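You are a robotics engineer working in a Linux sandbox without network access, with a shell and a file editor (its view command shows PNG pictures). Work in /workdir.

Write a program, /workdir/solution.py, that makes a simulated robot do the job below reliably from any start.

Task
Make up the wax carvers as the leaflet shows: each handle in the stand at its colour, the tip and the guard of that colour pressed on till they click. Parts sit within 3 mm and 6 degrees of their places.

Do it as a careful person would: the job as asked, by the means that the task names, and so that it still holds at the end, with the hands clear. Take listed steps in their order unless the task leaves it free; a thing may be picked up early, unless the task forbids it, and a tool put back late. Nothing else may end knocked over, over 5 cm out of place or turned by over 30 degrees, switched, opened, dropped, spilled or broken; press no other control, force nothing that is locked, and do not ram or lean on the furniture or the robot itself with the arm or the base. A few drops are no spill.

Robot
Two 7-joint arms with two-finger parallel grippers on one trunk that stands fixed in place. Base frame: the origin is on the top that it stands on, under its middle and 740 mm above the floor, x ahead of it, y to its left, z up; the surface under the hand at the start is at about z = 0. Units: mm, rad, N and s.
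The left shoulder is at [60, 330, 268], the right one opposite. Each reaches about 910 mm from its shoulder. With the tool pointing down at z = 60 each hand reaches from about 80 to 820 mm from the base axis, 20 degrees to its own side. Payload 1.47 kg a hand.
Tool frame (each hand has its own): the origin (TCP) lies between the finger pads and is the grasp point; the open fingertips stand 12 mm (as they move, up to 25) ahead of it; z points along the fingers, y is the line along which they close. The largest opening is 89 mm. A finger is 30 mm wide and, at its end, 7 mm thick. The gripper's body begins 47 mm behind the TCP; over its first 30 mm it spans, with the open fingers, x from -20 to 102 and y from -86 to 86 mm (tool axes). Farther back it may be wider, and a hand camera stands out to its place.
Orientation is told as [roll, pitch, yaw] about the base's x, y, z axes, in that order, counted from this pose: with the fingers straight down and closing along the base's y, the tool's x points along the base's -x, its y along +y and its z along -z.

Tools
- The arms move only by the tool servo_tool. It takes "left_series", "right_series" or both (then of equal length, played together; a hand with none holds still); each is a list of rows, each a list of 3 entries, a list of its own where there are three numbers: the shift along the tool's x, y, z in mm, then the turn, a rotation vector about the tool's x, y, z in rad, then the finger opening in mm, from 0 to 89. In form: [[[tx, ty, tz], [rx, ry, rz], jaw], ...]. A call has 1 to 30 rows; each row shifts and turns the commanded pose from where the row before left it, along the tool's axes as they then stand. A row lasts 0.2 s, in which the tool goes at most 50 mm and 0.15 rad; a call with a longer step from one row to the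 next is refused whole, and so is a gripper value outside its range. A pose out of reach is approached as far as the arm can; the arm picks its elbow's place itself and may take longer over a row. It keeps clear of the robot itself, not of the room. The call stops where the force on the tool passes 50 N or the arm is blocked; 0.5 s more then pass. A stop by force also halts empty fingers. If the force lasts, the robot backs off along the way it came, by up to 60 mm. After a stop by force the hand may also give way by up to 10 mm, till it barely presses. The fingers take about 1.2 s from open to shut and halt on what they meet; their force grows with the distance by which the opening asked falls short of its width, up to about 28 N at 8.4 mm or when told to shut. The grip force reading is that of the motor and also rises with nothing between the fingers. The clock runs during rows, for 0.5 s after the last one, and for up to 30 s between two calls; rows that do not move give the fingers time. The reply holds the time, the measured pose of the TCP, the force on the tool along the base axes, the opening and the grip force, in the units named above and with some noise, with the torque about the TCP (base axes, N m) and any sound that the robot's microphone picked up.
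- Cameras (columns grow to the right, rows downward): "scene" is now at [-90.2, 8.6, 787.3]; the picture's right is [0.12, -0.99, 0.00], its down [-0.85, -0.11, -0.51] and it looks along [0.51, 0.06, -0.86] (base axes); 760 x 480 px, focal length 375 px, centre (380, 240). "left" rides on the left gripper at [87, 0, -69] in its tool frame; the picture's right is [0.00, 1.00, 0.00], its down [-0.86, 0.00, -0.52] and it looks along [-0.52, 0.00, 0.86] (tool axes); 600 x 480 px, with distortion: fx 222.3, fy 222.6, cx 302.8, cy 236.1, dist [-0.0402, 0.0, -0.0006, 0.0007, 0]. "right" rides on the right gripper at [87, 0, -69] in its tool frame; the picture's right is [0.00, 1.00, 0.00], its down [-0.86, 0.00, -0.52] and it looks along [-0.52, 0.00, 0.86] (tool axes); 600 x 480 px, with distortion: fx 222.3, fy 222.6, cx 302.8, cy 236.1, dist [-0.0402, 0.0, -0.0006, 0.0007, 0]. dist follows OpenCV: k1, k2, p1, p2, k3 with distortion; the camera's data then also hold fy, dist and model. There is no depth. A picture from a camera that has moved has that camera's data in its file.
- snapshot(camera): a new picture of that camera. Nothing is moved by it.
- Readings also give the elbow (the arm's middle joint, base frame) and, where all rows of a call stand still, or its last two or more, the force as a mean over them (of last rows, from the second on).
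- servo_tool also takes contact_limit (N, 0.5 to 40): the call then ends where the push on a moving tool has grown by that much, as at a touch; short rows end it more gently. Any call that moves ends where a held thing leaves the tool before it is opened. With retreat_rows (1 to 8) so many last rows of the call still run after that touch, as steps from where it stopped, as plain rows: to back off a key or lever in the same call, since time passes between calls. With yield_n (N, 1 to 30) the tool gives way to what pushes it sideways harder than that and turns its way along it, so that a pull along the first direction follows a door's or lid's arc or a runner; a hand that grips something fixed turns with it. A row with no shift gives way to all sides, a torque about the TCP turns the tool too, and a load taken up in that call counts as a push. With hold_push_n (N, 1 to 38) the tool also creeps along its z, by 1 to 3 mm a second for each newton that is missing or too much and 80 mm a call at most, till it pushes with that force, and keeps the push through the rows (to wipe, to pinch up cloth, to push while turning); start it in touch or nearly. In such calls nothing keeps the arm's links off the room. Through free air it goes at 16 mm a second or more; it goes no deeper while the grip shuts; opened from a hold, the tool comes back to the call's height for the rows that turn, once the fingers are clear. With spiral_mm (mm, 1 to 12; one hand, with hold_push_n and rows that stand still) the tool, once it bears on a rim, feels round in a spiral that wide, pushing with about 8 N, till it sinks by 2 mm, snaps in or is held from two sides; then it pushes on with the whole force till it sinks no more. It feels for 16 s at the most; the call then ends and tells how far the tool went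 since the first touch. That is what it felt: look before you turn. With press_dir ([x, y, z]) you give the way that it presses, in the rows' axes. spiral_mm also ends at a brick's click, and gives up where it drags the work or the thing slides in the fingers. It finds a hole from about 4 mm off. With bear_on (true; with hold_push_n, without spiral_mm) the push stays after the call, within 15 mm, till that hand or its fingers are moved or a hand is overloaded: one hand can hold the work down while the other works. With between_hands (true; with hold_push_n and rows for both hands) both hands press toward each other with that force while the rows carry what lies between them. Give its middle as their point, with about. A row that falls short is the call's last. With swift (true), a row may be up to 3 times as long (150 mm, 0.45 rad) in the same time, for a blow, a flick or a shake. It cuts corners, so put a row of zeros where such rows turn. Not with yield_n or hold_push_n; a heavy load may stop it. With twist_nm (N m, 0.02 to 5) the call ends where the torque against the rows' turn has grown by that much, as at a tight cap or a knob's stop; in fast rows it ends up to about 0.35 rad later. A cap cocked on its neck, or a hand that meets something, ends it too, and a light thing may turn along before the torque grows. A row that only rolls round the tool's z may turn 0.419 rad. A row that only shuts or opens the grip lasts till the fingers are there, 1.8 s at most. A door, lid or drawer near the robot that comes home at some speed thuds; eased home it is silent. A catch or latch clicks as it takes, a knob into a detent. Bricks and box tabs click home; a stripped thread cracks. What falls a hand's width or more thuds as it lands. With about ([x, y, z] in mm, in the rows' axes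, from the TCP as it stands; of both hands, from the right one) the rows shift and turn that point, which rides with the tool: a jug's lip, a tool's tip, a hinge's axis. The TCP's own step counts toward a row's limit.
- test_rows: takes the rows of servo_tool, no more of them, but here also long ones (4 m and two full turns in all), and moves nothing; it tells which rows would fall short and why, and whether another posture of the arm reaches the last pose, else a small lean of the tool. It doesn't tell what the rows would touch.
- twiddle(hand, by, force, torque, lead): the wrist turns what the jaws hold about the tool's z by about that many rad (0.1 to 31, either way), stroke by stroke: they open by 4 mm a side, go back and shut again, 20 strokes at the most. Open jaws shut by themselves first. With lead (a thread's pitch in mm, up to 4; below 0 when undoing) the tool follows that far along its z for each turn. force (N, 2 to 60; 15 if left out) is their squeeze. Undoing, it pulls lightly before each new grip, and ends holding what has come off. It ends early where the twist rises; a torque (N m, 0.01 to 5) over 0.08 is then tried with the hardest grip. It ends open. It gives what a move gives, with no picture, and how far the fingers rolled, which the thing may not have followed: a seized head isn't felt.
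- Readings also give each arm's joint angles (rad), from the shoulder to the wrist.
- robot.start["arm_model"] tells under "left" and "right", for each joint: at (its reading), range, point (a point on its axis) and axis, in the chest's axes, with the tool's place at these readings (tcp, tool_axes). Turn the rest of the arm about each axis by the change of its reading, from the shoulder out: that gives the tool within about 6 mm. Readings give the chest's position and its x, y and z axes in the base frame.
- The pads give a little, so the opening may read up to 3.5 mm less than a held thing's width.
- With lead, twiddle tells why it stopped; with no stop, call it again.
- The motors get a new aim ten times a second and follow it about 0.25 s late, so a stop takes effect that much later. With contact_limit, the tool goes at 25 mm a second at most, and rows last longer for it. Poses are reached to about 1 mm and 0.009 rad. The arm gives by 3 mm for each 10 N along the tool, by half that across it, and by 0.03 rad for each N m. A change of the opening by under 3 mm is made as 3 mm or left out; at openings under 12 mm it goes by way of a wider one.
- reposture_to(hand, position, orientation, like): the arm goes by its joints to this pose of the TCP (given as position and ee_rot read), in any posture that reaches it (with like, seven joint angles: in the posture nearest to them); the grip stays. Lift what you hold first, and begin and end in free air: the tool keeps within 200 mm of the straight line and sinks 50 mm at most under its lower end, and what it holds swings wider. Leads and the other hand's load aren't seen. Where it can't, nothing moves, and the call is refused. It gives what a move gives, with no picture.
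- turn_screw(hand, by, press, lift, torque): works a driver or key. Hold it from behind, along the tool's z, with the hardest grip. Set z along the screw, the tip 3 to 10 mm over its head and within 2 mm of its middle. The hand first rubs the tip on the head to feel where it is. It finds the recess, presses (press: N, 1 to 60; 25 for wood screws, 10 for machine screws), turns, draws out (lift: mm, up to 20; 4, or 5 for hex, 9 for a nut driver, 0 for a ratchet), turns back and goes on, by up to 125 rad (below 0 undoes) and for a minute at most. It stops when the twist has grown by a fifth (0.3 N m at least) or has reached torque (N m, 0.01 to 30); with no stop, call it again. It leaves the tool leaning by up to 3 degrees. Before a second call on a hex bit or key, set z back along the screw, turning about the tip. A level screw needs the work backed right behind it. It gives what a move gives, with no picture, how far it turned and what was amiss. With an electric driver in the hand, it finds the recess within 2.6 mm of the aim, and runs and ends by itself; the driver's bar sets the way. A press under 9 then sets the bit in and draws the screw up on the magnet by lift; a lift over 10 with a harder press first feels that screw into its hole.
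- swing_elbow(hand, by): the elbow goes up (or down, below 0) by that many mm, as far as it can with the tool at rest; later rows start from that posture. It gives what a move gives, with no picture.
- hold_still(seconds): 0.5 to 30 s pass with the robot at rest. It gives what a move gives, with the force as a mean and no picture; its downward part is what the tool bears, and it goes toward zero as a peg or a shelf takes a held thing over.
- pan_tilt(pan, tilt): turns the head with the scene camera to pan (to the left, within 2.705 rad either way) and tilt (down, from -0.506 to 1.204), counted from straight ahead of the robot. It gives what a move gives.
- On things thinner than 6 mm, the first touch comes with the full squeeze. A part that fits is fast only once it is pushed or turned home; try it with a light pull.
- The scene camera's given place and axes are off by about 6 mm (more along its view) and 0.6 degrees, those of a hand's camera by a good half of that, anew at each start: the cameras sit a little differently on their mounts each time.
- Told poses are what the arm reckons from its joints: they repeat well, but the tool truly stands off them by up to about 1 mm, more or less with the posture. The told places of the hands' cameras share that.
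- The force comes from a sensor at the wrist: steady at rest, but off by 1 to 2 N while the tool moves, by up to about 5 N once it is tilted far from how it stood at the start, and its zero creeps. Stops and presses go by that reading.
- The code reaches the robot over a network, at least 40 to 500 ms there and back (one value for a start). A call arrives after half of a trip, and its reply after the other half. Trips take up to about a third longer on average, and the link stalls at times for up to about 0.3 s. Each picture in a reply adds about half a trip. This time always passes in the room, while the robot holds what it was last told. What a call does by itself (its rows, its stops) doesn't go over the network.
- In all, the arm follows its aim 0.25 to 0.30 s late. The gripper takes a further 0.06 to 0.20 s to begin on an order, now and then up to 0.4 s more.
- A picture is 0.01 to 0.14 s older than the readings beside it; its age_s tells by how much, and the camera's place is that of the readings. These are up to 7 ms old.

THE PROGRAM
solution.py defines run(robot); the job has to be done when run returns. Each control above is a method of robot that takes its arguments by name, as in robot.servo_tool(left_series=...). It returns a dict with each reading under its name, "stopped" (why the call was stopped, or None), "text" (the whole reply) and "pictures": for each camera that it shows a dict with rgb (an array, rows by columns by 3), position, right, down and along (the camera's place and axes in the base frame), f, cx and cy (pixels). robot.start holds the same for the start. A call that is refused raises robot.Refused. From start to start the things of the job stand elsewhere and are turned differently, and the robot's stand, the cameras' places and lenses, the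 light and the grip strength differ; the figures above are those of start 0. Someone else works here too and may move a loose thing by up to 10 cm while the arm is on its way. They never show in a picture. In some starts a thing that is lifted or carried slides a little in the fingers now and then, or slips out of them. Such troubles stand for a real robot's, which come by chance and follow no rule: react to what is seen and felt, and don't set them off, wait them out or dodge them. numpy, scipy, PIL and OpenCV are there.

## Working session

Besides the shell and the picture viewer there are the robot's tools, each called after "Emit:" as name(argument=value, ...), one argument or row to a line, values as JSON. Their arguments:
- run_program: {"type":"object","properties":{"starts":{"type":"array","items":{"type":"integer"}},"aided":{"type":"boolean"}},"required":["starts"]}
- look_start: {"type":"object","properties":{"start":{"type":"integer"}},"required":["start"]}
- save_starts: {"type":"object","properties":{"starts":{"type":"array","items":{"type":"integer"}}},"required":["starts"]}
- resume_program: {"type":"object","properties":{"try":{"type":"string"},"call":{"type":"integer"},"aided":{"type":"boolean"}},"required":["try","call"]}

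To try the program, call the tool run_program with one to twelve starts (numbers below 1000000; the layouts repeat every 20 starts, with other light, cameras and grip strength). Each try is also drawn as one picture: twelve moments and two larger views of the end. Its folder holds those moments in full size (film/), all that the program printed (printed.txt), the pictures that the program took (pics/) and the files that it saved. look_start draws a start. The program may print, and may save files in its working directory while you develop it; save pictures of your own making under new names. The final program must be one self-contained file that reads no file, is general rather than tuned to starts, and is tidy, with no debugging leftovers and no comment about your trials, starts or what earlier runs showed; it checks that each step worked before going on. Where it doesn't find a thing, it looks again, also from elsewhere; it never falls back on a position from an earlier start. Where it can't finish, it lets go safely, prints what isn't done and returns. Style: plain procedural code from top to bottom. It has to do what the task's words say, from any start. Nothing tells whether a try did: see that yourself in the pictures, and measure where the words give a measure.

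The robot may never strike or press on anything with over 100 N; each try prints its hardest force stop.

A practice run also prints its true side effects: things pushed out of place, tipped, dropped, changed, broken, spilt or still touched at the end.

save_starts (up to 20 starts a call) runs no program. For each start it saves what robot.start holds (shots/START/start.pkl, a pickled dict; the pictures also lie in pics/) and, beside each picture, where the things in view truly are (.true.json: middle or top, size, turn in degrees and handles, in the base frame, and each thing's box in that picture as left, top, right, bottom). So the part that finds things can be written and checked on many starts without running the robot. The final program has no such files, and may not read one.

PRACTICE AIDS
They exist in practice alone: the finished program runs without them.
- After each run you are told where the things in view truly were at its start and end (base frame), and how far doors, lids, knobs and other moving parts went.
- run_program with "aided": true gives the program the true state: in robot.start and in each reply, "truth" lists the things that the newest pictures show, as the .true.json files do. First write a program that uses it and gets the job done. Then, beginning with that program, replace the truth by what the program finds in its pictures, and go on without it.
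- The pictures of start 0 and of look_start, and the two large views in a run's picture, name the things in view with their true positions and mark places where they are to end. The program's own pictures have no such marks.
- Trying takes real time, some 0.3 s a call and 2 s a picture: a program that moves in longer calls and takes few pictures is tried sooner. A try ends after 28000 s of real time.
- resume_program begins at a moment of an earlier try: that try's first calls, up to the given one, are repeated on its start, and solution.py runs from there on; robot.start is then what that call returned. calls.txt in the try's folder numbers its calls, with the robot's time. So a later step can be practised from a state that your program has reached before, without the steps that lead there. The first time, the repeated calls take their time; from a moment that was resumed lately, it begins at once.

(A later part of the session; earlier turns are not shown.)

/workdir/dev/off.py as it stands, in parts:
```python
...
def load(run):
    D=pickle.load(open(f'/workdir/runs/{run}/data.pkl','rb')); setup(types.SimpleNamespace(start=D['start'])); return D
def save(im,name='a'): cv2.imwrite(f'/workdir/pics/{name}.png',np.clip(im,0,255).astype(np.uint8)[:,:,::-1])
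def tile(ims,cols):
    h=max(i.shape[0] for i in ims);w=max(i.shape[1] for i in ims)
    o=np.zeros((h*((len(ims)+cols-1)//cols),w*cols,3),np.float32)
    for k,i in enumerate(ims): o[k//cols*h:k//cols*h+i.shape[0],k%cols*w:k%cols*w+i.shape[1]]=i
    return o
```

View /workdir/pics/a.png

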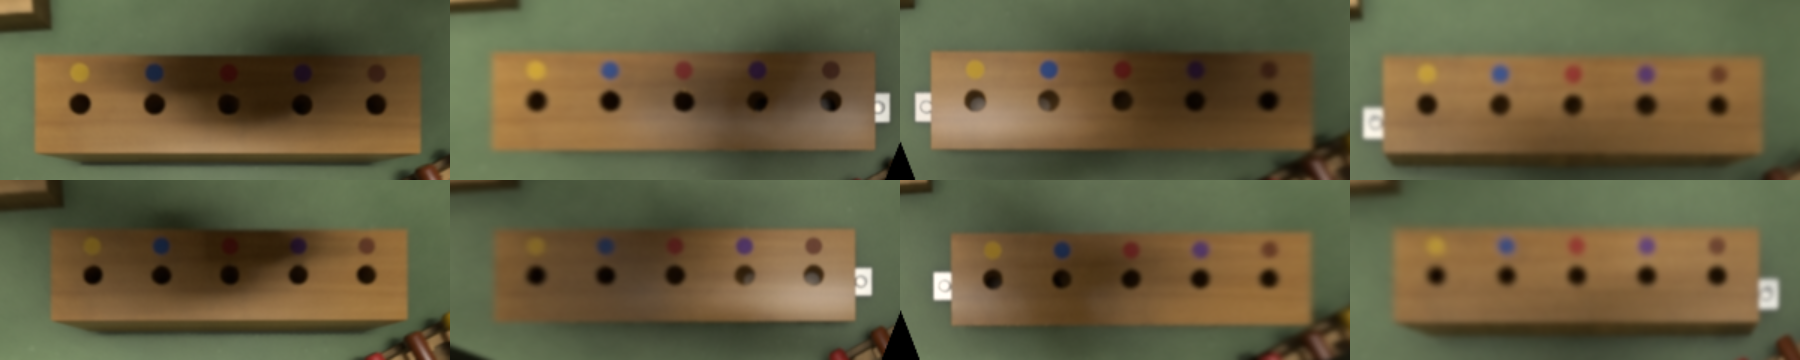

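```bash
cd /workdir && ls -la . src dev runs && cat src/10_head.py src/15_parts.py src/20_arm.py
```

```text
.:
total 60
drwxr-xr-x  8 agent agent  4096 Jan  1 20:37 .
drwxr-xr-x 22 root  root   4096 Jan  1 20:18 ..
drwxr-xr-x  2 agent agent  4096 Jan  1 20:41 dev
drwxr-xr-x  2 agent agent  4096 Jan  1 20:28 pics
drwxr-xr-x  9 agent agent  4096 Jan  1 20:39 runs
drwxr-xr-x 22 agent agent  4096 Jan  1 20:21 shots
-rw-r--r--  1 agent agent 25813 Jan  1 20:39 solution.py
drwxr-xr-x  2 agent agent  4096 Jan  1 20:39 src
drwxr-xr-x  3 agent agent  4096 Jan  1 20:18 start0

dev:
total 44
drwxr-xr-x 2 agent agent 4096 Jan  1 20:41 .
drwxr-xr-x 8 agent agent 4096 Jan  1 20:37 ..
-rw-r--r-- 1 agent agent 1230 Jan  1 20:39 aid.py
-rw-r--r-- 1 agent agent 3221 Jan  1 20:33 base.py
-rw-r--r-- 1 agent agent 2143 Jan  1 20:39 exp1.py
-rw-r--r-- 1 agent agent 2146 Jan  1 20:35 geo.py
-rw-r--r-- 1 agent agent 1252 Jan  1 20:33 kin.py
-rw-r--r-- 1 agent agent  428 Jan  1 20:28 mont.py
-rw-r--r-- 1 agent agent  729 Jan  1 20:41 off.py
-rw-r--r-- 1 agent agent 2287 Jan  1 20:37 t_arm.py
-rw-r--r-- 1 agent agent 2002 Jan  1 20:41 t_stand.py

runs:
total 36
drwxr-xr-x 9 agent agent 4096 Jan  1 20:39 .
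drwxr-xr-x 8 agent agent 4096 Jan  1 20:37 ..
drwxr-xr-x 4 agent agent 4096 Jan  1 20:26 002_start0
drwxr-xr-x 4 agent agent 4096 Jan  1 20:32 003_start0
drwxr-xr-x 4 agent agent 4096 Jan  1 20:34 004_start2
drwxr-xr-x 4 agent agent 4096 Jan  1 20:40 005_start0
drwxr-xr-x 4 agent agent 4096 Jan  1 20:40 005_start1
drwxr-xr-x 4 agent agent 4096 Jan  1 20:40 005_start16
drwxr-xr-x 4 agent agent 4096 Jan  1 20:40 005_start6

src:
total 36
drwxr-xr-x 2 agent agent 4096 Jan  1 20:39 .
drwxr-xr-x 8 agent agent 4096 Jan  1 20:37 ..
-rw-r--r-- 1 agent agent 3291 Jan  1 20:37 10_head.py
-rw-r--r-- 1 agent agent  908 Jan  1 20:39 15_parts.py
-rw-r--r-- 1 agent agent 7783 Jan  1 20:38 20_arm.py
-rw-r--r-- 1 agent agent 7359 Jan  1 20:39 30_move.py
-rw-r--r-- 1 agent agent 3099 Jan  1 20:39 40_see.py
"""Makes up the wax carvers: handles into the stand, then the tips, then the guards.

Parts that lie are picked from above by one hand and passed to the other, which takes them end on.
Every part is set in with an upright hand, guided by the hand cameras and by touch.
Lengths are in mm and places in the base frame, unless a name or a comment says otherwise.
"""
import cv2
import numpy as np
from scipy import ndimage
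from scipy.optimize import least_squares
from scipy.spatial.transform import Rotation

HANDS = ("left", "right")
OTHER = {"left": "right", "right": "left"}
X, Y, Z = np.eye(3)
TOOL_DOWN = np.diag([-1.0, 1.0, -1.0])

link = {}      # the robot and its newest reply
arms = {}      # for each hand: its model, commanded pose, camera mount and load
world = {}     # what has been found in the room


# ---------------------------------------------------------------- geometry

def unit(v):
    v = np.asarray(v, float)
    return v / np.maximum(np.linalg.norm(v, axis=-1, keepdims=True), 1e-12)


def turn(rotvec):
    return Rotation.from_rotvec(rotvec).as_matrix()


def turn_between(a, b):
    """Rotation vector that takes the frame a to the frame b, in the base's axes."""
    return Rotation.from_matrix(b @ a.T).as_rotvec()


def heading(angle):
    return np.array([np.cos(angle), np.sin(angle), 0.0])


def frame(x, z):
    """Axes, as columns, with this z and with x as near to the given one as it can be."""
    z = unit(z)
    x = unit(x - z * (x @ z))
    return np.column_stack([x, np.cross(z, x), z])


def across(axis):
    """Two directions square to an axis and to each other."""
    return frame(np.eye(3)[np.argmin(np.abs(axis))], axis).T[:2]


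def beads(a, b, radius, step=None):
    """A rod from a to b as a row of balls [x, y, z, radius]."""
    a, b = np.asarray(a, float), np.asarray(b, float)
    count = int(np.ceil(np.linalg.norm(b - a) / (step or 0.8 * radius))) + 1
    return np.column_stack([np.linspace(a, b, count), np.full(count, radius)])


def placed(balls, position, axes):
    return np.column_stack([balls[:, :3] @ axes.T + position, balls[:, 3]])


def block(middle, angle, length, width, top):
    """An upright box as its faces [normal, offset]; its length lies along the heading."""
    normals = np.array([heading(angle), -heading(angle), heading(angle + np.pi / 2), -heading(angle + np.pi / 2), Z])
    reach = np.array([length / 2, length / 2, width / 2, width / 2, top])
    return np.column_stack([normals, normals[:, :2] @ np.asarray(middle)[:2] + reach])


def gap_to_solids(balls, solids):
    """Least gap between balls (..., n, 4) and convex solids."""
    gap = np.full(balls.shape[:-2], 1e3)
    for faces in solids:
        outside = (balls[..., :3] @ faces[:, :3].T - faces[:, 3]).max(-1)
        gap = np.minimum(gap, (outside - balls[..., 3]).min(-1))
    return gap


def gap_to_balls(balls, others):
    """Least gap between balls (..., n, 4) and other balls (..., m, 4)."""
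    if others.shape[-2] == 0:
        return np.full(balls.shape[:-2], 1e3)
    a, b = balls[..., :3], others[..., :3]
    square = (a * a).sum(-1)[..., :, None] + (b * b).sum(-1)[..., None, :] - 2 * a @ np.swapaxes(b, -1, -2)
    return (np.sqrt(np.maximum(square, 0)) - balls[..., :, None, 3] - others[..., None, :, 3]).min((-1, -2))


# ---------------------------------------------------------------- the parts

COLOURS = ("red", "brown", "yellow", "blue", "purple")
# Each part as round lengths (from, to, radius, look), counted along its axis from its foot.
SHAPES = {"handle": ((0, 85, 6.5, "paint"), (85, 97, 5.0, "brass")),
          "tip": ((0, 11, 1.5, "steel"), (11, 25, 5.0, "paint"), (25, 54, 3.0, "steel")),
          "guard": ((0, 34, 8.0, "paint"), (34, 58, 8.0, "clear"), (58, 63, 8.0, "paint"))}
STAND_TOP, HOLE_PITCH, DOT_OFFSET = 44.0, 48.0, 18.0


def part_balls(part, foot=None, axis=None):
    foot, axis = (part["foot"], part["axis"]) if foot is None else (foot, axis)
    return np.vstack([beads(foot + (low + min(radius, (high - low) / 2) * 0.6) * axis, foot + (high - min(radius, (high - low) / 2) * 0.6) * axis,
                            radius, max(radius, 4)) for low, high, radius, _ in SHAPES[part["kind"]]])


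# ---------------------------------------------------------------- the robot's shape and postures

# Rods (joints before it, one end, other end, radius) of the left arm with all joints at zero, from its shoulder.
ARM_RODS = [(0, (0, 0, -240), (0, 0, -110), 48), (1, (0, 0, -100), (0, 15, 0), 50),
            (2, (0, 0, 0), (0, -85, 0), 48), (2, (0, -85, 0), (0, -85, 125), 48), (2, (0, -85, 125), (0, 0, 125), 48),
            (3, (0, 0, 150), (10, -10, 290), 48), (3, (10, -10, 290), (52, 0, 293), 48),
            (4, (52, 0, 293), (52, 75, 293), 45), (4, (52, 75, 293), (-25, 75, 400), 42),
            (4, (-25, 75, 400), (-25, 0, 400), 42), (4, (-25, 0, 400), (-25, 0, 520), 42),
            (5, (-25, 0, 520), (-25, 55, 635), 40), (6, (-25, 0, 635), (-101, 0, 625), 44),
            (6, (-101, 0, 625), (-101, 0, 710), 42)]
CAMERA_POST = np.vstack([beads((0, 0, 110), (-150, 0, 720), 28), beads((0, 0, 0), (0, 0, 50), 50)]
                        + [beads((-100, side, 97), (62, side, 97), 17) for side in (-20, 0, 20)])
FINGER_REACH = 25.0


def finger_balls(jaw):
    """The two fingers and their links, in the tool's axes."""
    half, back = jaw / 2, 13 * (jaw / 89) ** 2.5
    rods = [beads((-11.5, half + 3.5, z - back), (11.5, half + 3.5, z - back), 3.5, 4) for z in (21.5, 16.5)]
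    rods += [beads((-9, half + 6.5, z - back), (9, half + 6.5, z - back), 6.5, 6) for z in (9, 0, -9)]
    rods += [beads((x, half + 13, -20 - back), (x, 0.4 * half + 16, -44), 9) for x in (-6, 6)]
    rods.append(beads((0, half + 15, -22 - back), (0, 0.85 * half + 45, -44 - 2 * back), 8))
    one = np.vstack(rods)
    return np.vstack([one, one * [1, -1, 1, 1]])


def palm_balls():
    """The gripper's body with its camera, in the tool's axes."""
    rods = [beads((x, -40, -59), (x, 40, -59), 13) for x in (-11, 11)]
    rods += [beads((0, -24, z), (0, 24, z), radius) for z, radius in ((-80, 31), (-105, 35), (-130, 38))]
    rods += [beads((40, 0, -120), (85, 0, -90), 9), beads((95, -4, -83), (95, 4, -83), 20),
             beads((-40, 0, -92), (-40, 0, -112), 23)]
    return np.vstack(rods)


def read_arm_model(hand):
    """Turns the told joint axes back to the zero posture, from which all others are reckoned."""
    start = link["robot"].start
    told = start["arm_model"][hand]
    axes, shift = np.eye(3), np.array([0, 0, start["chest position"][2]], float)
    points, directions = [], []
    for point, axis, angle in zip(told["point"], told["axis"], told["at"]):
        points.append(axes @ point + shift)
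        directions.append(np.round(axes @ axis))
        undo = turn(-angle * unit(axes @ axis))
        axes, shift = undo @ axes, undo @ (shift - points[-1]) + points[-1]
    mirror = np.array([1, np.sign(points[0][1]), 1])
    rods = [beads(points[0] + mirror * a, points[0] + mirror * b, radius, radius) for _, a, b, radius in ARM_RODS]
    arms[hand] = {"points": np.array(points), "directions": np.array(directions), "range": np.array(told["range"]),
                  "tcp": axes @ told["tcp"] + shift, "tool": np.round(axes @ np.array(told["tool_axes"]).T),
                  "balls": np.vstack(rods), "owner": np.repeat([rod[0] for rod in ARM_RODS], [len(r) for r in rods]),
                  "load": np.zeros((0, 4))}


def link_frames(hand, postures):
    """How each link is turned and shifted from the zero posture; postures has a row of seven angles each."""
    arm = arms[hand]
    axes, shifts = [np.tile(np.eye(3), (len(postures), 1, 1))], [np.zeros((len(postures), 3))]
    for point, direction, angles in zip(arm["points"], arm["directions"], np.transpose(postures)):
        axes.append(axes[-1] @ turn(angles[:, None] * direction))
        shifts.append(shifts[-1] + (axes[-2] - axes[-1]) @ point)
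    return np.stack(axes, 1), np.stack(shifts, 1)


def postures_for(hand, position, axes):
    """The family of postures that give a tool pose, taken along the last joint's angle."""
    arm = arms[hand]
    shoulder, sense = arm["points"][0], arm["directions"][0, 2]
    upper, fore = arm["points"][3] - shoulder, arm["points"][5] - arm["points"][3]
    q7 = np.arange(-2.95, 2.96, 0.04)
    wrist_axes = axes @ arm["tool"].T @ turn(-sense * q7[:, None] * Z)
    reach = position - wrist_axes @ (arm["tcp"] - arm["points"][5]) - shoulder
    bend = ((reach ** 2).sum(1) - upper @ upper - fore @ fore) / (2 * np.linalg.norm(upper) * np.linalg.norm(fore))
    q4 = np.arccos(np.clip(bend, -1, 1)) + np.arctan2(upper[0], upper[2]) - np.arctan2(fore[0], fore[2])
    elbow = turn(q4[:, None] * Y)
    line, line_zero, hinge = unit(reach), unit(upper + elbow @ fore), wrist_axes @ Y
    along = (line_zero * (elbow @ Z)).sum(1)
    side_zero = unit(elbow @ Z - along[:, None] * line_zero)
    tip = (line * hinge).sum(1)
    first = unit(hinge - tip[:, None] * line)
    share = -along * tip / np.sqrt(np.maximum((1 - along ** 2) * (1 - tip ** 2), 1e-12))
    solved = (np.abs(bend) < 0.995) & (np.abs(share) < 1)
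    found = []
    for sign in (1, -1):
        side = share[:, None] * first + sign * np.sqrt(np.maximum(1 - share ** 2, 0))[:, None] * np.cross(line, first)
        ball = np.stack([line, side, np.cross(line, side)], 2) @ np.stack([line_zero, side_zero, np.cross(line_zero, side_zero)], 1)
        rest = np.swapaxes(ball @ elbow, 1, 2) @ wrist_axes
        q5, q6 = sense * np.arctan2(-rest[:, 0, 1], rest[:, 1, 1]), np.arctan2(-rest[:, 2, 0], rest[:, 2, 2])
        for flip in (1, -1):
            q1 = sense * np.arctan2(flip * ball[:, 1, 2], flip * ball[:, 0, 2])
            q2 = flip * np.arccos(np.clip(ball[:, 2, 2], -1, 1))
            q3 = sense * np.arctan2(flip * ball[:, 2, 1], -flip * ball[:, 2, 0])
            found.append(np.column_stack([q1, q2, q3, q4, q5, q6, q7])[solved])
    found = np.vstack(found)
    return found[within_range(hand, found) & (np.abs(found[:, [0, 2, 4]]) < [2.4, 2.0, 2.2]).all(1)]


def within_range(hand, postures, margin=0.07):
    limits = arms[hand]["range"]
    return ((postures > limits[:, 0] + margin) & (postures < limits[:, 1] - margin)).all(1)


def follow(hand, posture, position, axes):
    """The postures that the arm passes on a straight move of its tool; None if it can't get there."""
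    arm, passed = arms[hand], [np.array(posture, float)]
    for _ in range(120):
        turns, shifts = (part[0] for part in link_frames(hand, passed[-1][None]))
        tcp = turns[7] @ arm["tcp"] + shifts[7]
        error = np.r_[(position - tcp) / 200, turn_between(turns[7] @ arm["tool"], axes)]
        if np.linalg.norm(error) < 0.004:
            return np.array(passed) if within_range(hand, np.array(passed), 0.03).all() else None
        directions = np.einsum("nij,nj->ni", turns[:7], arm["directions"])
        levers = tcp - np.einsum("nij,nj->ni", turns[:7], arm["points"]) - shifts[:7]
        jacobian = np.vstack([np.cross(directions, levers).T / 200, directions.T])
        step = jacobian.T @ np.linalg.solve(jacobian @ jacobian.T + 1e-4 * np.eye(6), error)
        passed.append(passed[-1] + step * min(1, 0.08 / np.abs(step).max()))
    return None


def arm_balls(hand, postures, jaw):
    """The balls of the arm's links, and those of its hand with the load, in each posture."""
    arm = arms[hand]
    turns, shifts = link_frames(hand, postures)
    links = np.einsum("nkij,kj->nki", turns[:, arm["owner"]], arm["balls"][:, :3]) + shifts[:, arm["owner"]]
    gripper = placed(np.vstack([palm_balls(), finger_balls(jaw)[::3], arm["load"]]), arm["tcp"], arm["tool"])
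    carried = gripper[:, :3] @ np.swapaxes(turns[:, 7], 1, 2) + shifts[:, 7, None]
    return tuple(np.concatenate([centres, np.broadcast_to(radii[:, None], centres.shape[:2] + (1,))], 2)
                 for centres, radii in ((links, arm["balls"][:, 3]), (carried, gripper[:, 3])))
```

```bash
cd /workdir && cat src/30_move.py src/40_see.py dev/aid.py dev/exp1.py dev/off.py dev/t_stand.py
```

```text
# ---------------------------------------------------------------- planning and making moves

def command(name, **arguments):
    """Calls the robot; keeps its readings and whether it heard a click."""
    reply = getattr(link["robot"], name)(**arguments)
    if "left_position" in reply:
        link["reply"] = reply
    return reply


def measured_pose(hand):
    reply = link["reply"]
    return np.array(reply[hand + "_position"], float), Rotation.from_euler("xyz", reply[hand + "_ee_rot"]).as_matrix() @ TOOL_DOWN


def posture(hand):
    return np.array(link["reply"][hand + "_joint angles"], float)


def pose_of(hand, angles):
    turns, shifts = link_frames(hand, np.array([angles]))
    return turns[0, 7] @ arms[hand]["tcp"] + shifts[0, 7], turns[0, 7] @ arms[hand]["tool"]


def thing_gap(balls, but=None):
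    """Least gap between balls (..., n, 4) and the room with everything in it, but for one part."""
    parts = [part_balls(part) for part in world["parts"].values() if part is not but and "foot" in part and not part.get("hand")]
    return np.minimum(gap_to_solids(balls, world["solids"].values()), gap_to_balls(balls, np.vstack([np.zeros((0, 4))] + parts)))


def body_gap(hand, postures, jaw, other=None):
    """Least gap of an arm to the room and to the rest of the robot; the hand's gap to the things is left out."""
    links, gripper = arm_balls(hand, postures, jaw)
    owner = arms[hand]["owner"]
    rest = other if other is not None else np.hstack(arm_balls(OTHER[hand], posture(OTHER[hand])[None], arms[OTHER[hand]]["jaw"]))[0]
    swinging = np.concatenate([links[:, owner >= 2], gripper], 1)
    outer = np.concatenate([links[:, owner >= 5], gripper], 1)
    return np.minimum.reduce([thing_gap(links[:, owner >= 2]), gap_to_balls(swinging, CAMERA_POST),
                              gap_to_balls(swinging, rest), gap_to_balls(outer, links[:, owner <= 2])])


def plan_posture(hand, poses, jaw=None, other=None, least=8.0):
    """A posture at the first pose from which straight moves lead clear through all the others; else None."""
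    jaw = arms[hand]["jaw"] if jaw is None else jaw
    options = postures_for(hand, *poses[-1])
    if len(options) == 0:
        return None
    options = options[::1 + len(options) // 50]
    gaps = body_gap(hand, options, jaw, other)
    cost = (np.maximum(45 - gaps, 0) / 15) ** 2 + 0.5 * (options[:, [2, 4]] ** 2).sum(1) + 0.1 * np.abs(options - posture(hand)).sum(1)
    cost += 20 * np.maximum(options[:, 3] - 2.98, 0) + 2 * np.maximum(0.35 - np.abs(options[:, 5]), 0)
    for index in [i for i in np.argsort(cost) if gaps[i] > least][:12:2]:
        passed = options[index][None]
        for pose in poses[-2::-1]:
            onward = follow(hand, passed[-1], *pose)
            if onward is None:
                break
            passed = np.vstack([passed, onward])
        else:
            if body_gap(hand, passed, jaw, other).min() > least and within_range(hand, passed[-1:])[0]:
                return passed[-1]
    return None


def sweep_gap(hand, a, b):
    """How much room is left on the way by the joints from a to b; less is asked for near the ends than between."""
    share = np.linspace(0, 1, int(np.abs(b - a).max() / 0.07) + 3)[1:]
    postures = a + share[:, None] * (b - a)
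    jaw = arms[hand]["jaw"]
    gaps = np.minimum(body_gap(hand, postures, jaw), thing_gap(arm_balls(hand, postures, jaw)[1]))
    return (gaps - np.minimum(4 + 60 * np.abs(b - a).max() * np.minimum(share, 1 - share), 18)).min()


def route(hand, goal):
    """Postures to pass on the way to the goal posture."""
    start = posture(hand)
    if sweep_gap(hand, start, goal) > 0:
        return [goal]
    raised = [follow(hand, end, pose_of(hand, end)[0] + rise * Z, pose_of(hand, end)[1]) for rise in (60, 130) for end in (start, goal)]
    raised = [passed[-1] for passed in raised if passed is not None]
    ways = [[via] for via in raised] + [raised[i:i + 2] for i in range(0, len(raised) - 1, 2)]
    for swing in ((start[0] + goal[0]) / 2, start[0], goal[0], 0.0, 0.5):
        for lean, bend in ((-0.5, 2.0), (-0.7, 2.2), (-0.2, 1.6), (-0.6, 1.6)):
            high = np.array([swing, lean, 0, bend, 0, np.pi - lean - bend, (start[6] + goal[6]) / 2])
            ways += [[high]] + [[via, high] for via in raised[:1]] + [[high, via] for via in raised[1:2]]
    ways.sort(key=lambda way: np.linalg.norm(np.diff([start] + way + [goal], axis=0), axis=1).sum())
    for way in ways:
        stops = [start] + way + [goal]
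        if all(sweep_gap(hand, a, b) > 0 for a, b in zip(stops, stops[1:])):
            return stops[1:]
    return None


def go_to_posture(hand, goal):
    way = route(hand, goal)
    if way is None and not arms[OTHER[hand]].get("parked") and not len(arms[OTHER[hand]]["load"]):
        park(OTHER[hand])
        way = route(hand, goal)
    if way is None:
        raise RuntimeError(f"the {hand} arm has no clear way")
    arms[hand]["parked"] = False
    for via in way:
        position, axes = pose_of(hand, via)
        reply = command("reposture_to", hand=hand, position=position.tolist(), like=via.tolist(),
                        orientation=Rotation.from_matrix(axes @ TOOL_DOWN).as_euler("xyz").tolist())
        arms[hand]["aim"] = measured_pose(hand) if reply["stopped"] else (position, axes)
        if reply["stopped"]:
            raise RuntimeError(f"the {hand} arm was {reply['stopped']}")


def travel(hand, poses):
    """Goes to the first pose, in a posture from which straight moves lead on through the others."""
    goal = plan_posture(hand, poses)
    if goal is None:
        raise RuntimeError(f"the {hand} arm has no clear posture at {np.round(poses[-1][0])}")
    go_to_posture(hand, goal)


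def park(hand):
    """Raises an arm on its own side, out of the other's way and out of the head camera's view."""
    if not arms[hand].get("parked"):
        go_to_posture(hand, np.array([-0.1, -0.55, 0, 1.75, 0, 1.9, 0]))
        arms[hand]["parked"] = True


def rows_between(start, goal, jaw, step):
    (position, axes), (target, target_axes) = start, goal
    rotvec = axes.T @ turn_between(axes, target_axes)
    count = int(np.ceil(max(np.linalg.norm(target - position) / step, np.linalg.norm(rotvec) / 0.12, 1)))
    return [[((axes @ turn(rotvec * i / count)).T @ (target - position) / count).tolist(), (rotvec / count).tolist(), float(jaw)]
            for i in range(count)]


def glide(hand, position, axes=None, step=30.0, **options):
    """Moves the tool in a straight line. Returns why it stopped short, or None; a stop is a failure unless it was asked for."""
    arm = arms[hand]
    goal = (np.asarray(position, float), arm["aim"][1] if axes is None else axes)
    rows = rows_between(arm["aim"], goal, arm["jaw"], step)
    arm["parked"] = False
    for first in range(0, len(rows), 30):
        reply = command("servo_tool", **{hand + "_series": rows[first:first + 30]}, **options)
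        if reply["stopped"]:
            arm["aim"] = measured_pose(hand)
            if not options:
                raise RuntimeError(f"the {hand} hand was {reply['stopped']}")
            return reply["stopped"]
    arm["aim"] = goal
    return None


def set_jaw(hand, jaw):
    arms[hand]["jaw"] = float(jaw)
    return command("servo_tool", **{hand + "_series": [[[0, 0, 0], [0, 0, 0], float(jaw)]]})[hand + "_width"]


# ---------------------------------------------------------------- pictures

TABLE_TINT = np.array([-0.15, 0.0, -0.34])   # log of the table's colour against its green


def develop(camera, picture):
    """A picture with its colours balanced on the table and its camera's place corrected."""
    rgb = cv2.GaussianBlur(picture["rgb"].astype(np.float32), (0, 0), 0.6) + 1
    tint = np.log(rgb[::4, ::4] / rgb[::4, ::4, 1:2]).reshape(-1, 3)
    table = (tint[:, 0] < 0) & (tint[:, 2] < -0.15) & (tint.sum(1) < -0.3) & (rgb[::4, ::4, 1].ravel() > 50)
    if table.mean() > 0.05:
        world["cast"][camera] = np.exp(TABLE_TINT - np.median(tint[table], axis=0)).astype(np.float32)
    view = {"camera": camera, "rgb": rgb * world["cast"].get(camera, 1), "lens": picture.get("dist", np.zeros(5)),
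            "matrix": np.array([[picture["f"], 0, picture["cx"]], [0, picture.get("fy", picture["f"]), picture["cy"]], [0, 0, 1]]),
            "told": (np.array(picture["position"], float),
                     Rotation.from_matrix(np.column_stack([picture[k] for k in ("right", "down", "along")])).as_matrix())}
    return remounted(view, world["mounts"].get(camera, np.zeros(6)))


def remounted(view, mount):
    """The view with its camera shifted and turned on its mount (in the camera's own axes)."""
    position, axes = view["told"]
    return dict(view, position=position + axes @ mount[:3], axes=axes @ turn(mount[3:]))


def snap(camera):
    return develop(camera, command("snapshot", camera=camera)["pictures"][camera])


def project(view, points):
    """Pixels of points; those behind the camera or far beside it land outside the picture."""
    local = (np.asarray(points, float) - view["position"]) @ view["axes"]
    depth = np.maximum(local[..., 2], np.linalg.norm(local[..., :2], axis=-1) / 2.4 + 1e-6)
    x, y = local[..., 0] / depth, local[..., 1] / depth
    k1, k2, p1, p2, k3 = view["lens"]
    r2 = x * x + y * y
    gain = 1 + r2 * (k1 + r2 * (k2 + r2 * k3))
    bent = np.stack([x * gain + 2 * p1 * x * y + p2 * (r2 + 2 * x * x), y * gain + p1 * (r2 + 2 * y * y) + 2 * p2 * x * y], -1)
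    return bent * np.diag(view["matrix"])[:2] + view["matrix"][:2, 2]


def sight_lines(view, pixels):
    flat = cv2.undistortPoints(np.ascontiguousarray(pixels, float).reshape(-1, 1, 2), view["matrix"], np.asarray(view["lens"], float))[:, 0]
    return unit(np.column_stack([flat, np.ones(len(flat))]) @ view["axes"].T)


def on_level(view, pixels, z):
    """Where the sight lines through pixels meet a level plane."""
    lines = sight_lines(view, pixels)
    return view["position"] + lines * (z - view["position"][2]) / np.minimum(lines[:, 2:], -1e-3)


def sample(image, pixels):
    pixels = np.asarray(pixels, np.float32)
    return cv2.remap(image, pixels[..., 0], pixels[..., 1], cv2.INTER_LINEAR)


def level_grid(low, high, z, cell):
    """Points on a level plane; rows go along x and columns along y."""
    x, y = np.meshgrid(np.arange(low[0], high[0], cell), np.arange(low[1], high[1], cell), indexing="ij")
    return np.stack([x, y, np.full(x.shape, float(z))], -1)


import pickle
def setup(robot):
    link.clear(); arms.clear(); world.clear()
    link.update(robot=robot, reply=robot.start)
    world.update(parts={}, solids={"table": np.array([[0, 0, 1, 0.0]])}, cast={}, mounts={})
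    for h in HANDS:
        read_arm_model(h); arms[h].update(aim=measured_pose(h), jaw=89.0)
NAMES=dict(ball='red',needle='brown',loop='yellow',hook='blue',spoon='purple')
def truth(cam='scene'):
    return link['robot'].snapshot(camera=cam)['truth']
def brief(r=None):
    r=r or link['reply']
    print('   |', ' | '.join(l for l in r['text'].split('\n') if not any(k in l for k in('joint','elbow','chest','head pan','ee_rot'))))
def leaflet_solid(front, angle):
    n=heading(angle); s=heading(angle+np.pi/2); lean=np.radians(25)
    face=-n*np.cos(lean)+Z*np.sin(lean)
    return np.array([[*face, face@front],[*s,s@front+210],[*-s,-s@front+210],[0,0,1,267],[*n,n@front+195]])
def camera_pose(camera_position, axes):
    return np.asarray(camera_position,float)-axes@np.array([87,0,-69.]), axes
def tool_axes(yaw, lean=0.0):
    """yaw: heading of the camera's side; lean: the camera's side is lowered (fingers swing to the camera's side when below 0)"""
    return frame(heading(yaw), -Z) @ turn(lean*Y)
def run(robot):
    setup(robot)
    T={t['name']:t for t in robot.start['truth']}
    v=develop('scene',robot.start['pictures']['scene'])
    G=level_grid((80,-250),(420,330),44,2); im=sample(v['rgb'],project(v,G))+1
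    wood=((im[...,0]>1.22*im[...,1])&(im[...,1]>1.4*im[...,2])).astype(np.float32)
    sc=cv2.blur(wood,(125,31))*2-cv2.blur(wood,(135,41)); i,j=np.unravel_index(sc.argmax(),sc.shape); st=G[i,j]; print('stand',st)
    world['solids'].update(stand=block(st,np.pi/2,290,64,46),left=np.array([[0,-1,0,-(st[1]+570)]]),back=np.array([[-1,0,0,-(st[0]+425)]]),
        leaflet=leaflet_solid(np.array([st[0]+205,st[1],0]),0))
    data=[]
    def shot(cam,tag):
        r=robot.snapshot(camera=cam); data.append(dict(tag=tag,cam=cam,pic=r['pictures'][cam],truth=r['truth'],reply={k:v for k,v in link['reply'].items() if k not in('pictures','truth')}))
    def view(h,c,yaw,lean,tag):
        try:
            travel(h,[camera_pose(c,tool_axes(yaw,lean))]); shot(h,tag)
            print(h,tag,np.round(measured_pose(h)[0]-arms[h]['aim'][0],1),posture(h),link['reply']['clock'])
        except (RuntimeError,robot.Refused) as e: print('fail',h,tag,e)
    for h in HANDS: park(h)
    shot('scene','parked')
    for h in HANDS:
        sg=1 if h=='right' else -1
        for k,(yaw,z) in enumerate(((0,150),(1.2,200),(-1.2,200),(0.6*sg,300))):
            view(h,st+heading(yaw)*0.45*z+Z*z,yaw,0,f'stand{k}')
        if h=='left':
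            c=np.array(T['loop carver handle']['centre'])
            view(h,[c[0]+60,c[1]-20,260],0,0.3,'handles0'); view(h,[c[0]+70,c[1]-40,150],-0.3,0,'handles1')
        else:
            view(h,[st[0]+120,st[1]-260,330],0.3,0.3,'wide')
            c=np.mean([t['centre'] for t in robot.start['truth'] if t['name'].endswith('tip')] or [[130,-200,0]],0)
            view(h,[c[0]+90,c[1]+30,190],0.3,0,'tips')
            c=np.mean([t['centre'] for t in robot.start['truth'] if t['name'].endswith('guard')],0)
            view(h,[c[0]+20,c[1],220],0.3,0.3,'guards0'); view(h,[c[0]-20,c[1]+70,190],1.57,0,'guards1')
        park(h)
    pickle.dump(dict(data=data,start=robot.start),open('data.pkl','wb'))
import sys,pickle,types,time,glob
for f in sorted(glob.glob('/workdir/src/*.py')): exec(compile(open(f).read(),f,'exec'))
exec(open('/workdir/dev/aid.py').read())
np.set_printoptions(precision=2,suppress=True,linewidth=200)
def load(run):
    D=pickle.load(open(f'/workdir/runs/{run}/data.pkl','rb')); setup(types.SimpleNamespace(start=D['start'])); return D
def save(im,name='a'): cv2.imwrite(f'/workdir/pics/{name}.png',np.clip(im,0,255).astype(np.uint8)[:,:,::-1])
def tile(ims,cols):
    h=max(i.shape[0] for i in ims);w=max(i.shape[1] for i in ims)
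    o=np.zeros((h*((len(ims)+cols-1)//cols),w*cols,3),np.float32)
    for k,i in enumerate(ims): o[k//cols*h:k//cols*h+i.shape[0],k%cols*w:k%cols*w+i.shape[1]]=i
    return o
exec(open('/workdir/dev/off.py').read())
def hole_middle(view,guess):
    for _ in range(2):
        grid=level_grid(guess[:2]-11,guess[:2]+11.1,STAND_TOP,0.25); rgb=sample(view['rgb'],project(view,grid))
        r=np.linalg.norm(grid-guess,axis=-1); wood=np.median(rgb[r>9],0)
        diff=np.linalg.norm(rgb-wood,axis=-1); m=(diff>0.5*np.percentile(diff[r<6],80))&(r<10)
        lab,n=ndimage.label(m); m=ndimage.binary_fill_holes(lab==1+np.argmax(np.bincount(lab.ravel())[1:]))
        guess=grid[m].mean(0)
    return guess,np.sqrt(m.sum()/np.pi)/4
ims=[]
for run,st in (('005_start0',(242,2)),('005_start1',(290,48)),('005_start6',(136,-2)),('005_start16',(192,-64))):
    D=load(run)
    for h in HANDS:
        V=[develop(h,d['pic']) for d in D['data'] if d['cam']==h and d['tag'].startswith('stand')]
        P=[];rad=[]
        for v in V:
            G=level_grid(np.array(st)-[60,150],np.array(st)+[60,150],44,1); im=sample(v['rgb'],project(v,G))
            if run=='005_start1': ims.append(cv2.resize(im,None,fx=1.5,fy=1.5))
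            K=np.zeros((25,217),np.float32)
            for k in range(5): cv2.circle(K,(12+48*k,12),6,-1,-1)
            sc=cv2.matchTemplate(im[...,0],K,cv2.TM_CCOEFF_NORMED); i,j=np.unravel_index(sc.argmax(),sc.shape)
            hs=[hole_middle(v,G[i+12,j+12+48*k]) for k in range(5)]; rad+= [x[1] for x in hs]
            P.append(project(v,np.array([x[0] for x in hs])))
        for free in (0,1):
            def res(x):
                holes=np.array([x[0],x[1],44+x[9]*free])+np.outer(np.arange(-2,3)*(48+x[10]*free),heading(np.pi/2+x[2]))
                return np.r_[np.ravel([project(remounted(v,x[3:9]),holes)-p for v,p in zip(V,P)]),x[3:6]/3*0.3,x[6:9]/0.006*0.3,x[9:]*0.01]
            r=least_squares(res,np.r_[st,np.zeros(9)])
            print(run,h,'stand',r.x[:2],np.degrees(r.x[2]).round(2),'mount',r.x[3:6],np.degrees(r.x[6:9]),'dz,dpitch',r.x[9:],'rms',np.sqrt(np.mean(r.fun[:-8]**2)).round(2),'rad',np.mean(rad).round(2))
save(tile(ims,4))
```

View /workdir/start0/pics/000_scene.png

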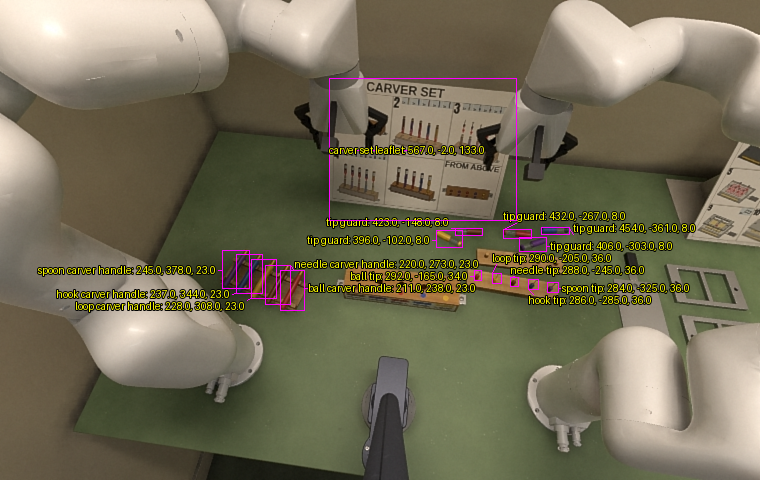

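```bash
cd /workdir && ls runs/002_start0/pics runs/005_start0/pics pics && cat shots/0/pics/000_scene.true.json | head -c 2500; python3 - <<'E'
exec(open('/workdir/dev/off.py').read())
D=load('005_start0')
ims=[d['pic']['rgb'].astype(np.float32) for d in D['data'] if d['tag'] in('handles1','tips','guards0','guards1','stand0')]
print([ (d['tag'],d['cam']) for d in D['data']])
save(tile(ims,3))
E
```

```text
pics:
a.png
b.png
m0.png
m1.png
m2.png
m3.png
m4.png

runs/002_start0/pics:
000_left.json
000_left.png
000_right.json
000_right.png
000_scene.json
000_scene.png
002_scene.json
002_scene.png
005_left.json
005_left.png
007_left.json
007_left.png
010_left.json
010_left.png
012_left.json
012_left.png
014_left.json
014_left.png
017_left.json
017_left.png
019_left.json
019_left.png
023_left.json
023_left.png
025_left.json
025_left.png
027_right.json
027_right.png
030_right.json
030_right.png
032_right.json
032_right.png
034_right.json
034_right.png
038_right.json
038_right.png
040_right.json
040_right.png

runs/005_start0/pics:
000_left.json
000_left.png
000_right.json
000_right.png
000_scene.json
000_scene.png
004_scene.json
004_scene.png
006_left.json
006_left.png
008_left.json
008_left.png
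011_left.json
011_left.png
013_left.json
013_left.png
017_right.json
017_right.png
019_right.json
019_right.png
022_right.json
022_right.png
024_right.json
024_right.png
027_right.json
027_right.png
029_right.json
029_right.png
031_right.json
031_right.png
034_right.json
034_right.png
{"time_s": 0.0, "things": [{"name": "needle carver handle", "centre": [220.0, 273.0, 23.0], "size": [13.0, 13.0, 97.0], "yaw": -104.0, "tilt": 90, "foot_top_z": [16.0, 29.0], "box": [265, 265, 290, 304]}, {"name": "spoon carver handle", "centre": [245.0, 378.0, 23.0], "size": [13.0, 13.0, 97.0], "yaw": -104.0, "tilt": 90, "foot_top_z": [16.0, 29.0], "box": [222, 250, 249, 288]}, {"name": "ball carver handle", "centre": [211.0, 238.0, 23.0], "size": [13.0, 13.0, 97.0], "yaw": -104.0, "tilt": 90, "foot_top_z": [16.0, 29.0], "box": [280, 270, 304, 310]}, {"name": "hook carver handle", "centre": [237.0, 344.0, 23.0], "size": [13.0, 13.0, 97.0], "yaw": -104.0, "tilt": 90, "foot_top_z": [16.0, 29.0], "box": [236, 254, 262, 293]}, {"name": "loop carver handle", "centre": [228.0, 308.0, 23.0], "size": [13.0, 13.0, 97.0], "yaw": -104.0, "tilt": 90, "foot_top_z": [16.0, 29.0], "box": [251, 259, 276, 298]}, {"name": "needle tip", "centre": [288.0, -245.0, 36.0], "size": [10.0, 10.0, 54.0], "yaw": -93.0, "tilt": 0, "foot_top_z": [9.0, 63.0], "box": [510, 277, 518, 286]}, {"name": "tip guard", "centre": [423.0, -148.0, 8.0], "size": [16.0, 16.0, 63.0], "yaw": 97.0, "tilt": 90, "foot_top_z": [0.0, 16.0], "box": [455, 228, 482, 235]}, {"name": "spoon tip", "centre": [284.0, -325.0, 36.0], "size": [10.0, 10.0, 54.0], "yaw": -93.0, "tilt": 0, "foot_top_z": [9.0, 63.0], "box": [547, 282, 558, 292]}, {"name": "tip guard", "centre": [406.0, -303.0, 8.0], "size": [16.0, 16.0, 63.0], "yaw": 120.0, "tilt": 90, "foot_top_z":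 [0.0, 16.0], "box": [519, 237, 546, 251]}, {"name": "ball tip", "centre": [292.0, -165.0, 34.0], "size": [10.0, 10.0, 50.0], "yaw": -93.0, "tilt": 0, "foot_top_z": [9.0, 59.0], "box": [474, 270, 481, 280]}, {"name": "tip guard", "centre": [432.0, -267.0, 8.0], "size": [16.0, 16.0, 63.0], "yaw": 91.0, "tilt": 90, "foot_top_z": [0.0, 16.0], "box": [503, 229, 531, 238]}, {"name": "hook tip", "centre": [286.0, -285.0, 36.0], "size": [10.0, 10.0, 54.0], "yaw": -93.0, "tilt": 0, "foot_top_z": [9.0, 63.0], "box": [528, 279, 538, 289]}, {"name": "tip guard", "centre": [454.0, -361.0, 8.0], "size": [16.0, 16.0, 63.0], "yaw": -80.0, "tilt": 90, "foot_top_z": [0.0, 16.0], "box": [541, 227, 569, 234]}, {"name": "loop tip", "centre": [290.0, -205.0, 36.0], "size": [10.0, 10.0, 54.0], "yaw": -93.0, "tilt": 0, "foot_top_z": [9.0, 63.0], "box": [492, 273, 501, 283]}, {"name": "tip guard", "centre": [396.0, -102.0, 8.0], "size": [16.0, 16.0, 63.0], "yaw": -112.0, "tilt": 90, [('parked', 'scene'), ('stand0', 'left'), ('stand1', 'left'), ('stand2', 'left'), ('stand3', 'left'), ('stand0', 'right'), ('stand1', 'right'), ('stand2', 'right'), ('stand3', 'right'), ('wide', 'right'), ('tips', 'right'), ('guards0', 'right'), ('guards1', 'right')]
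```

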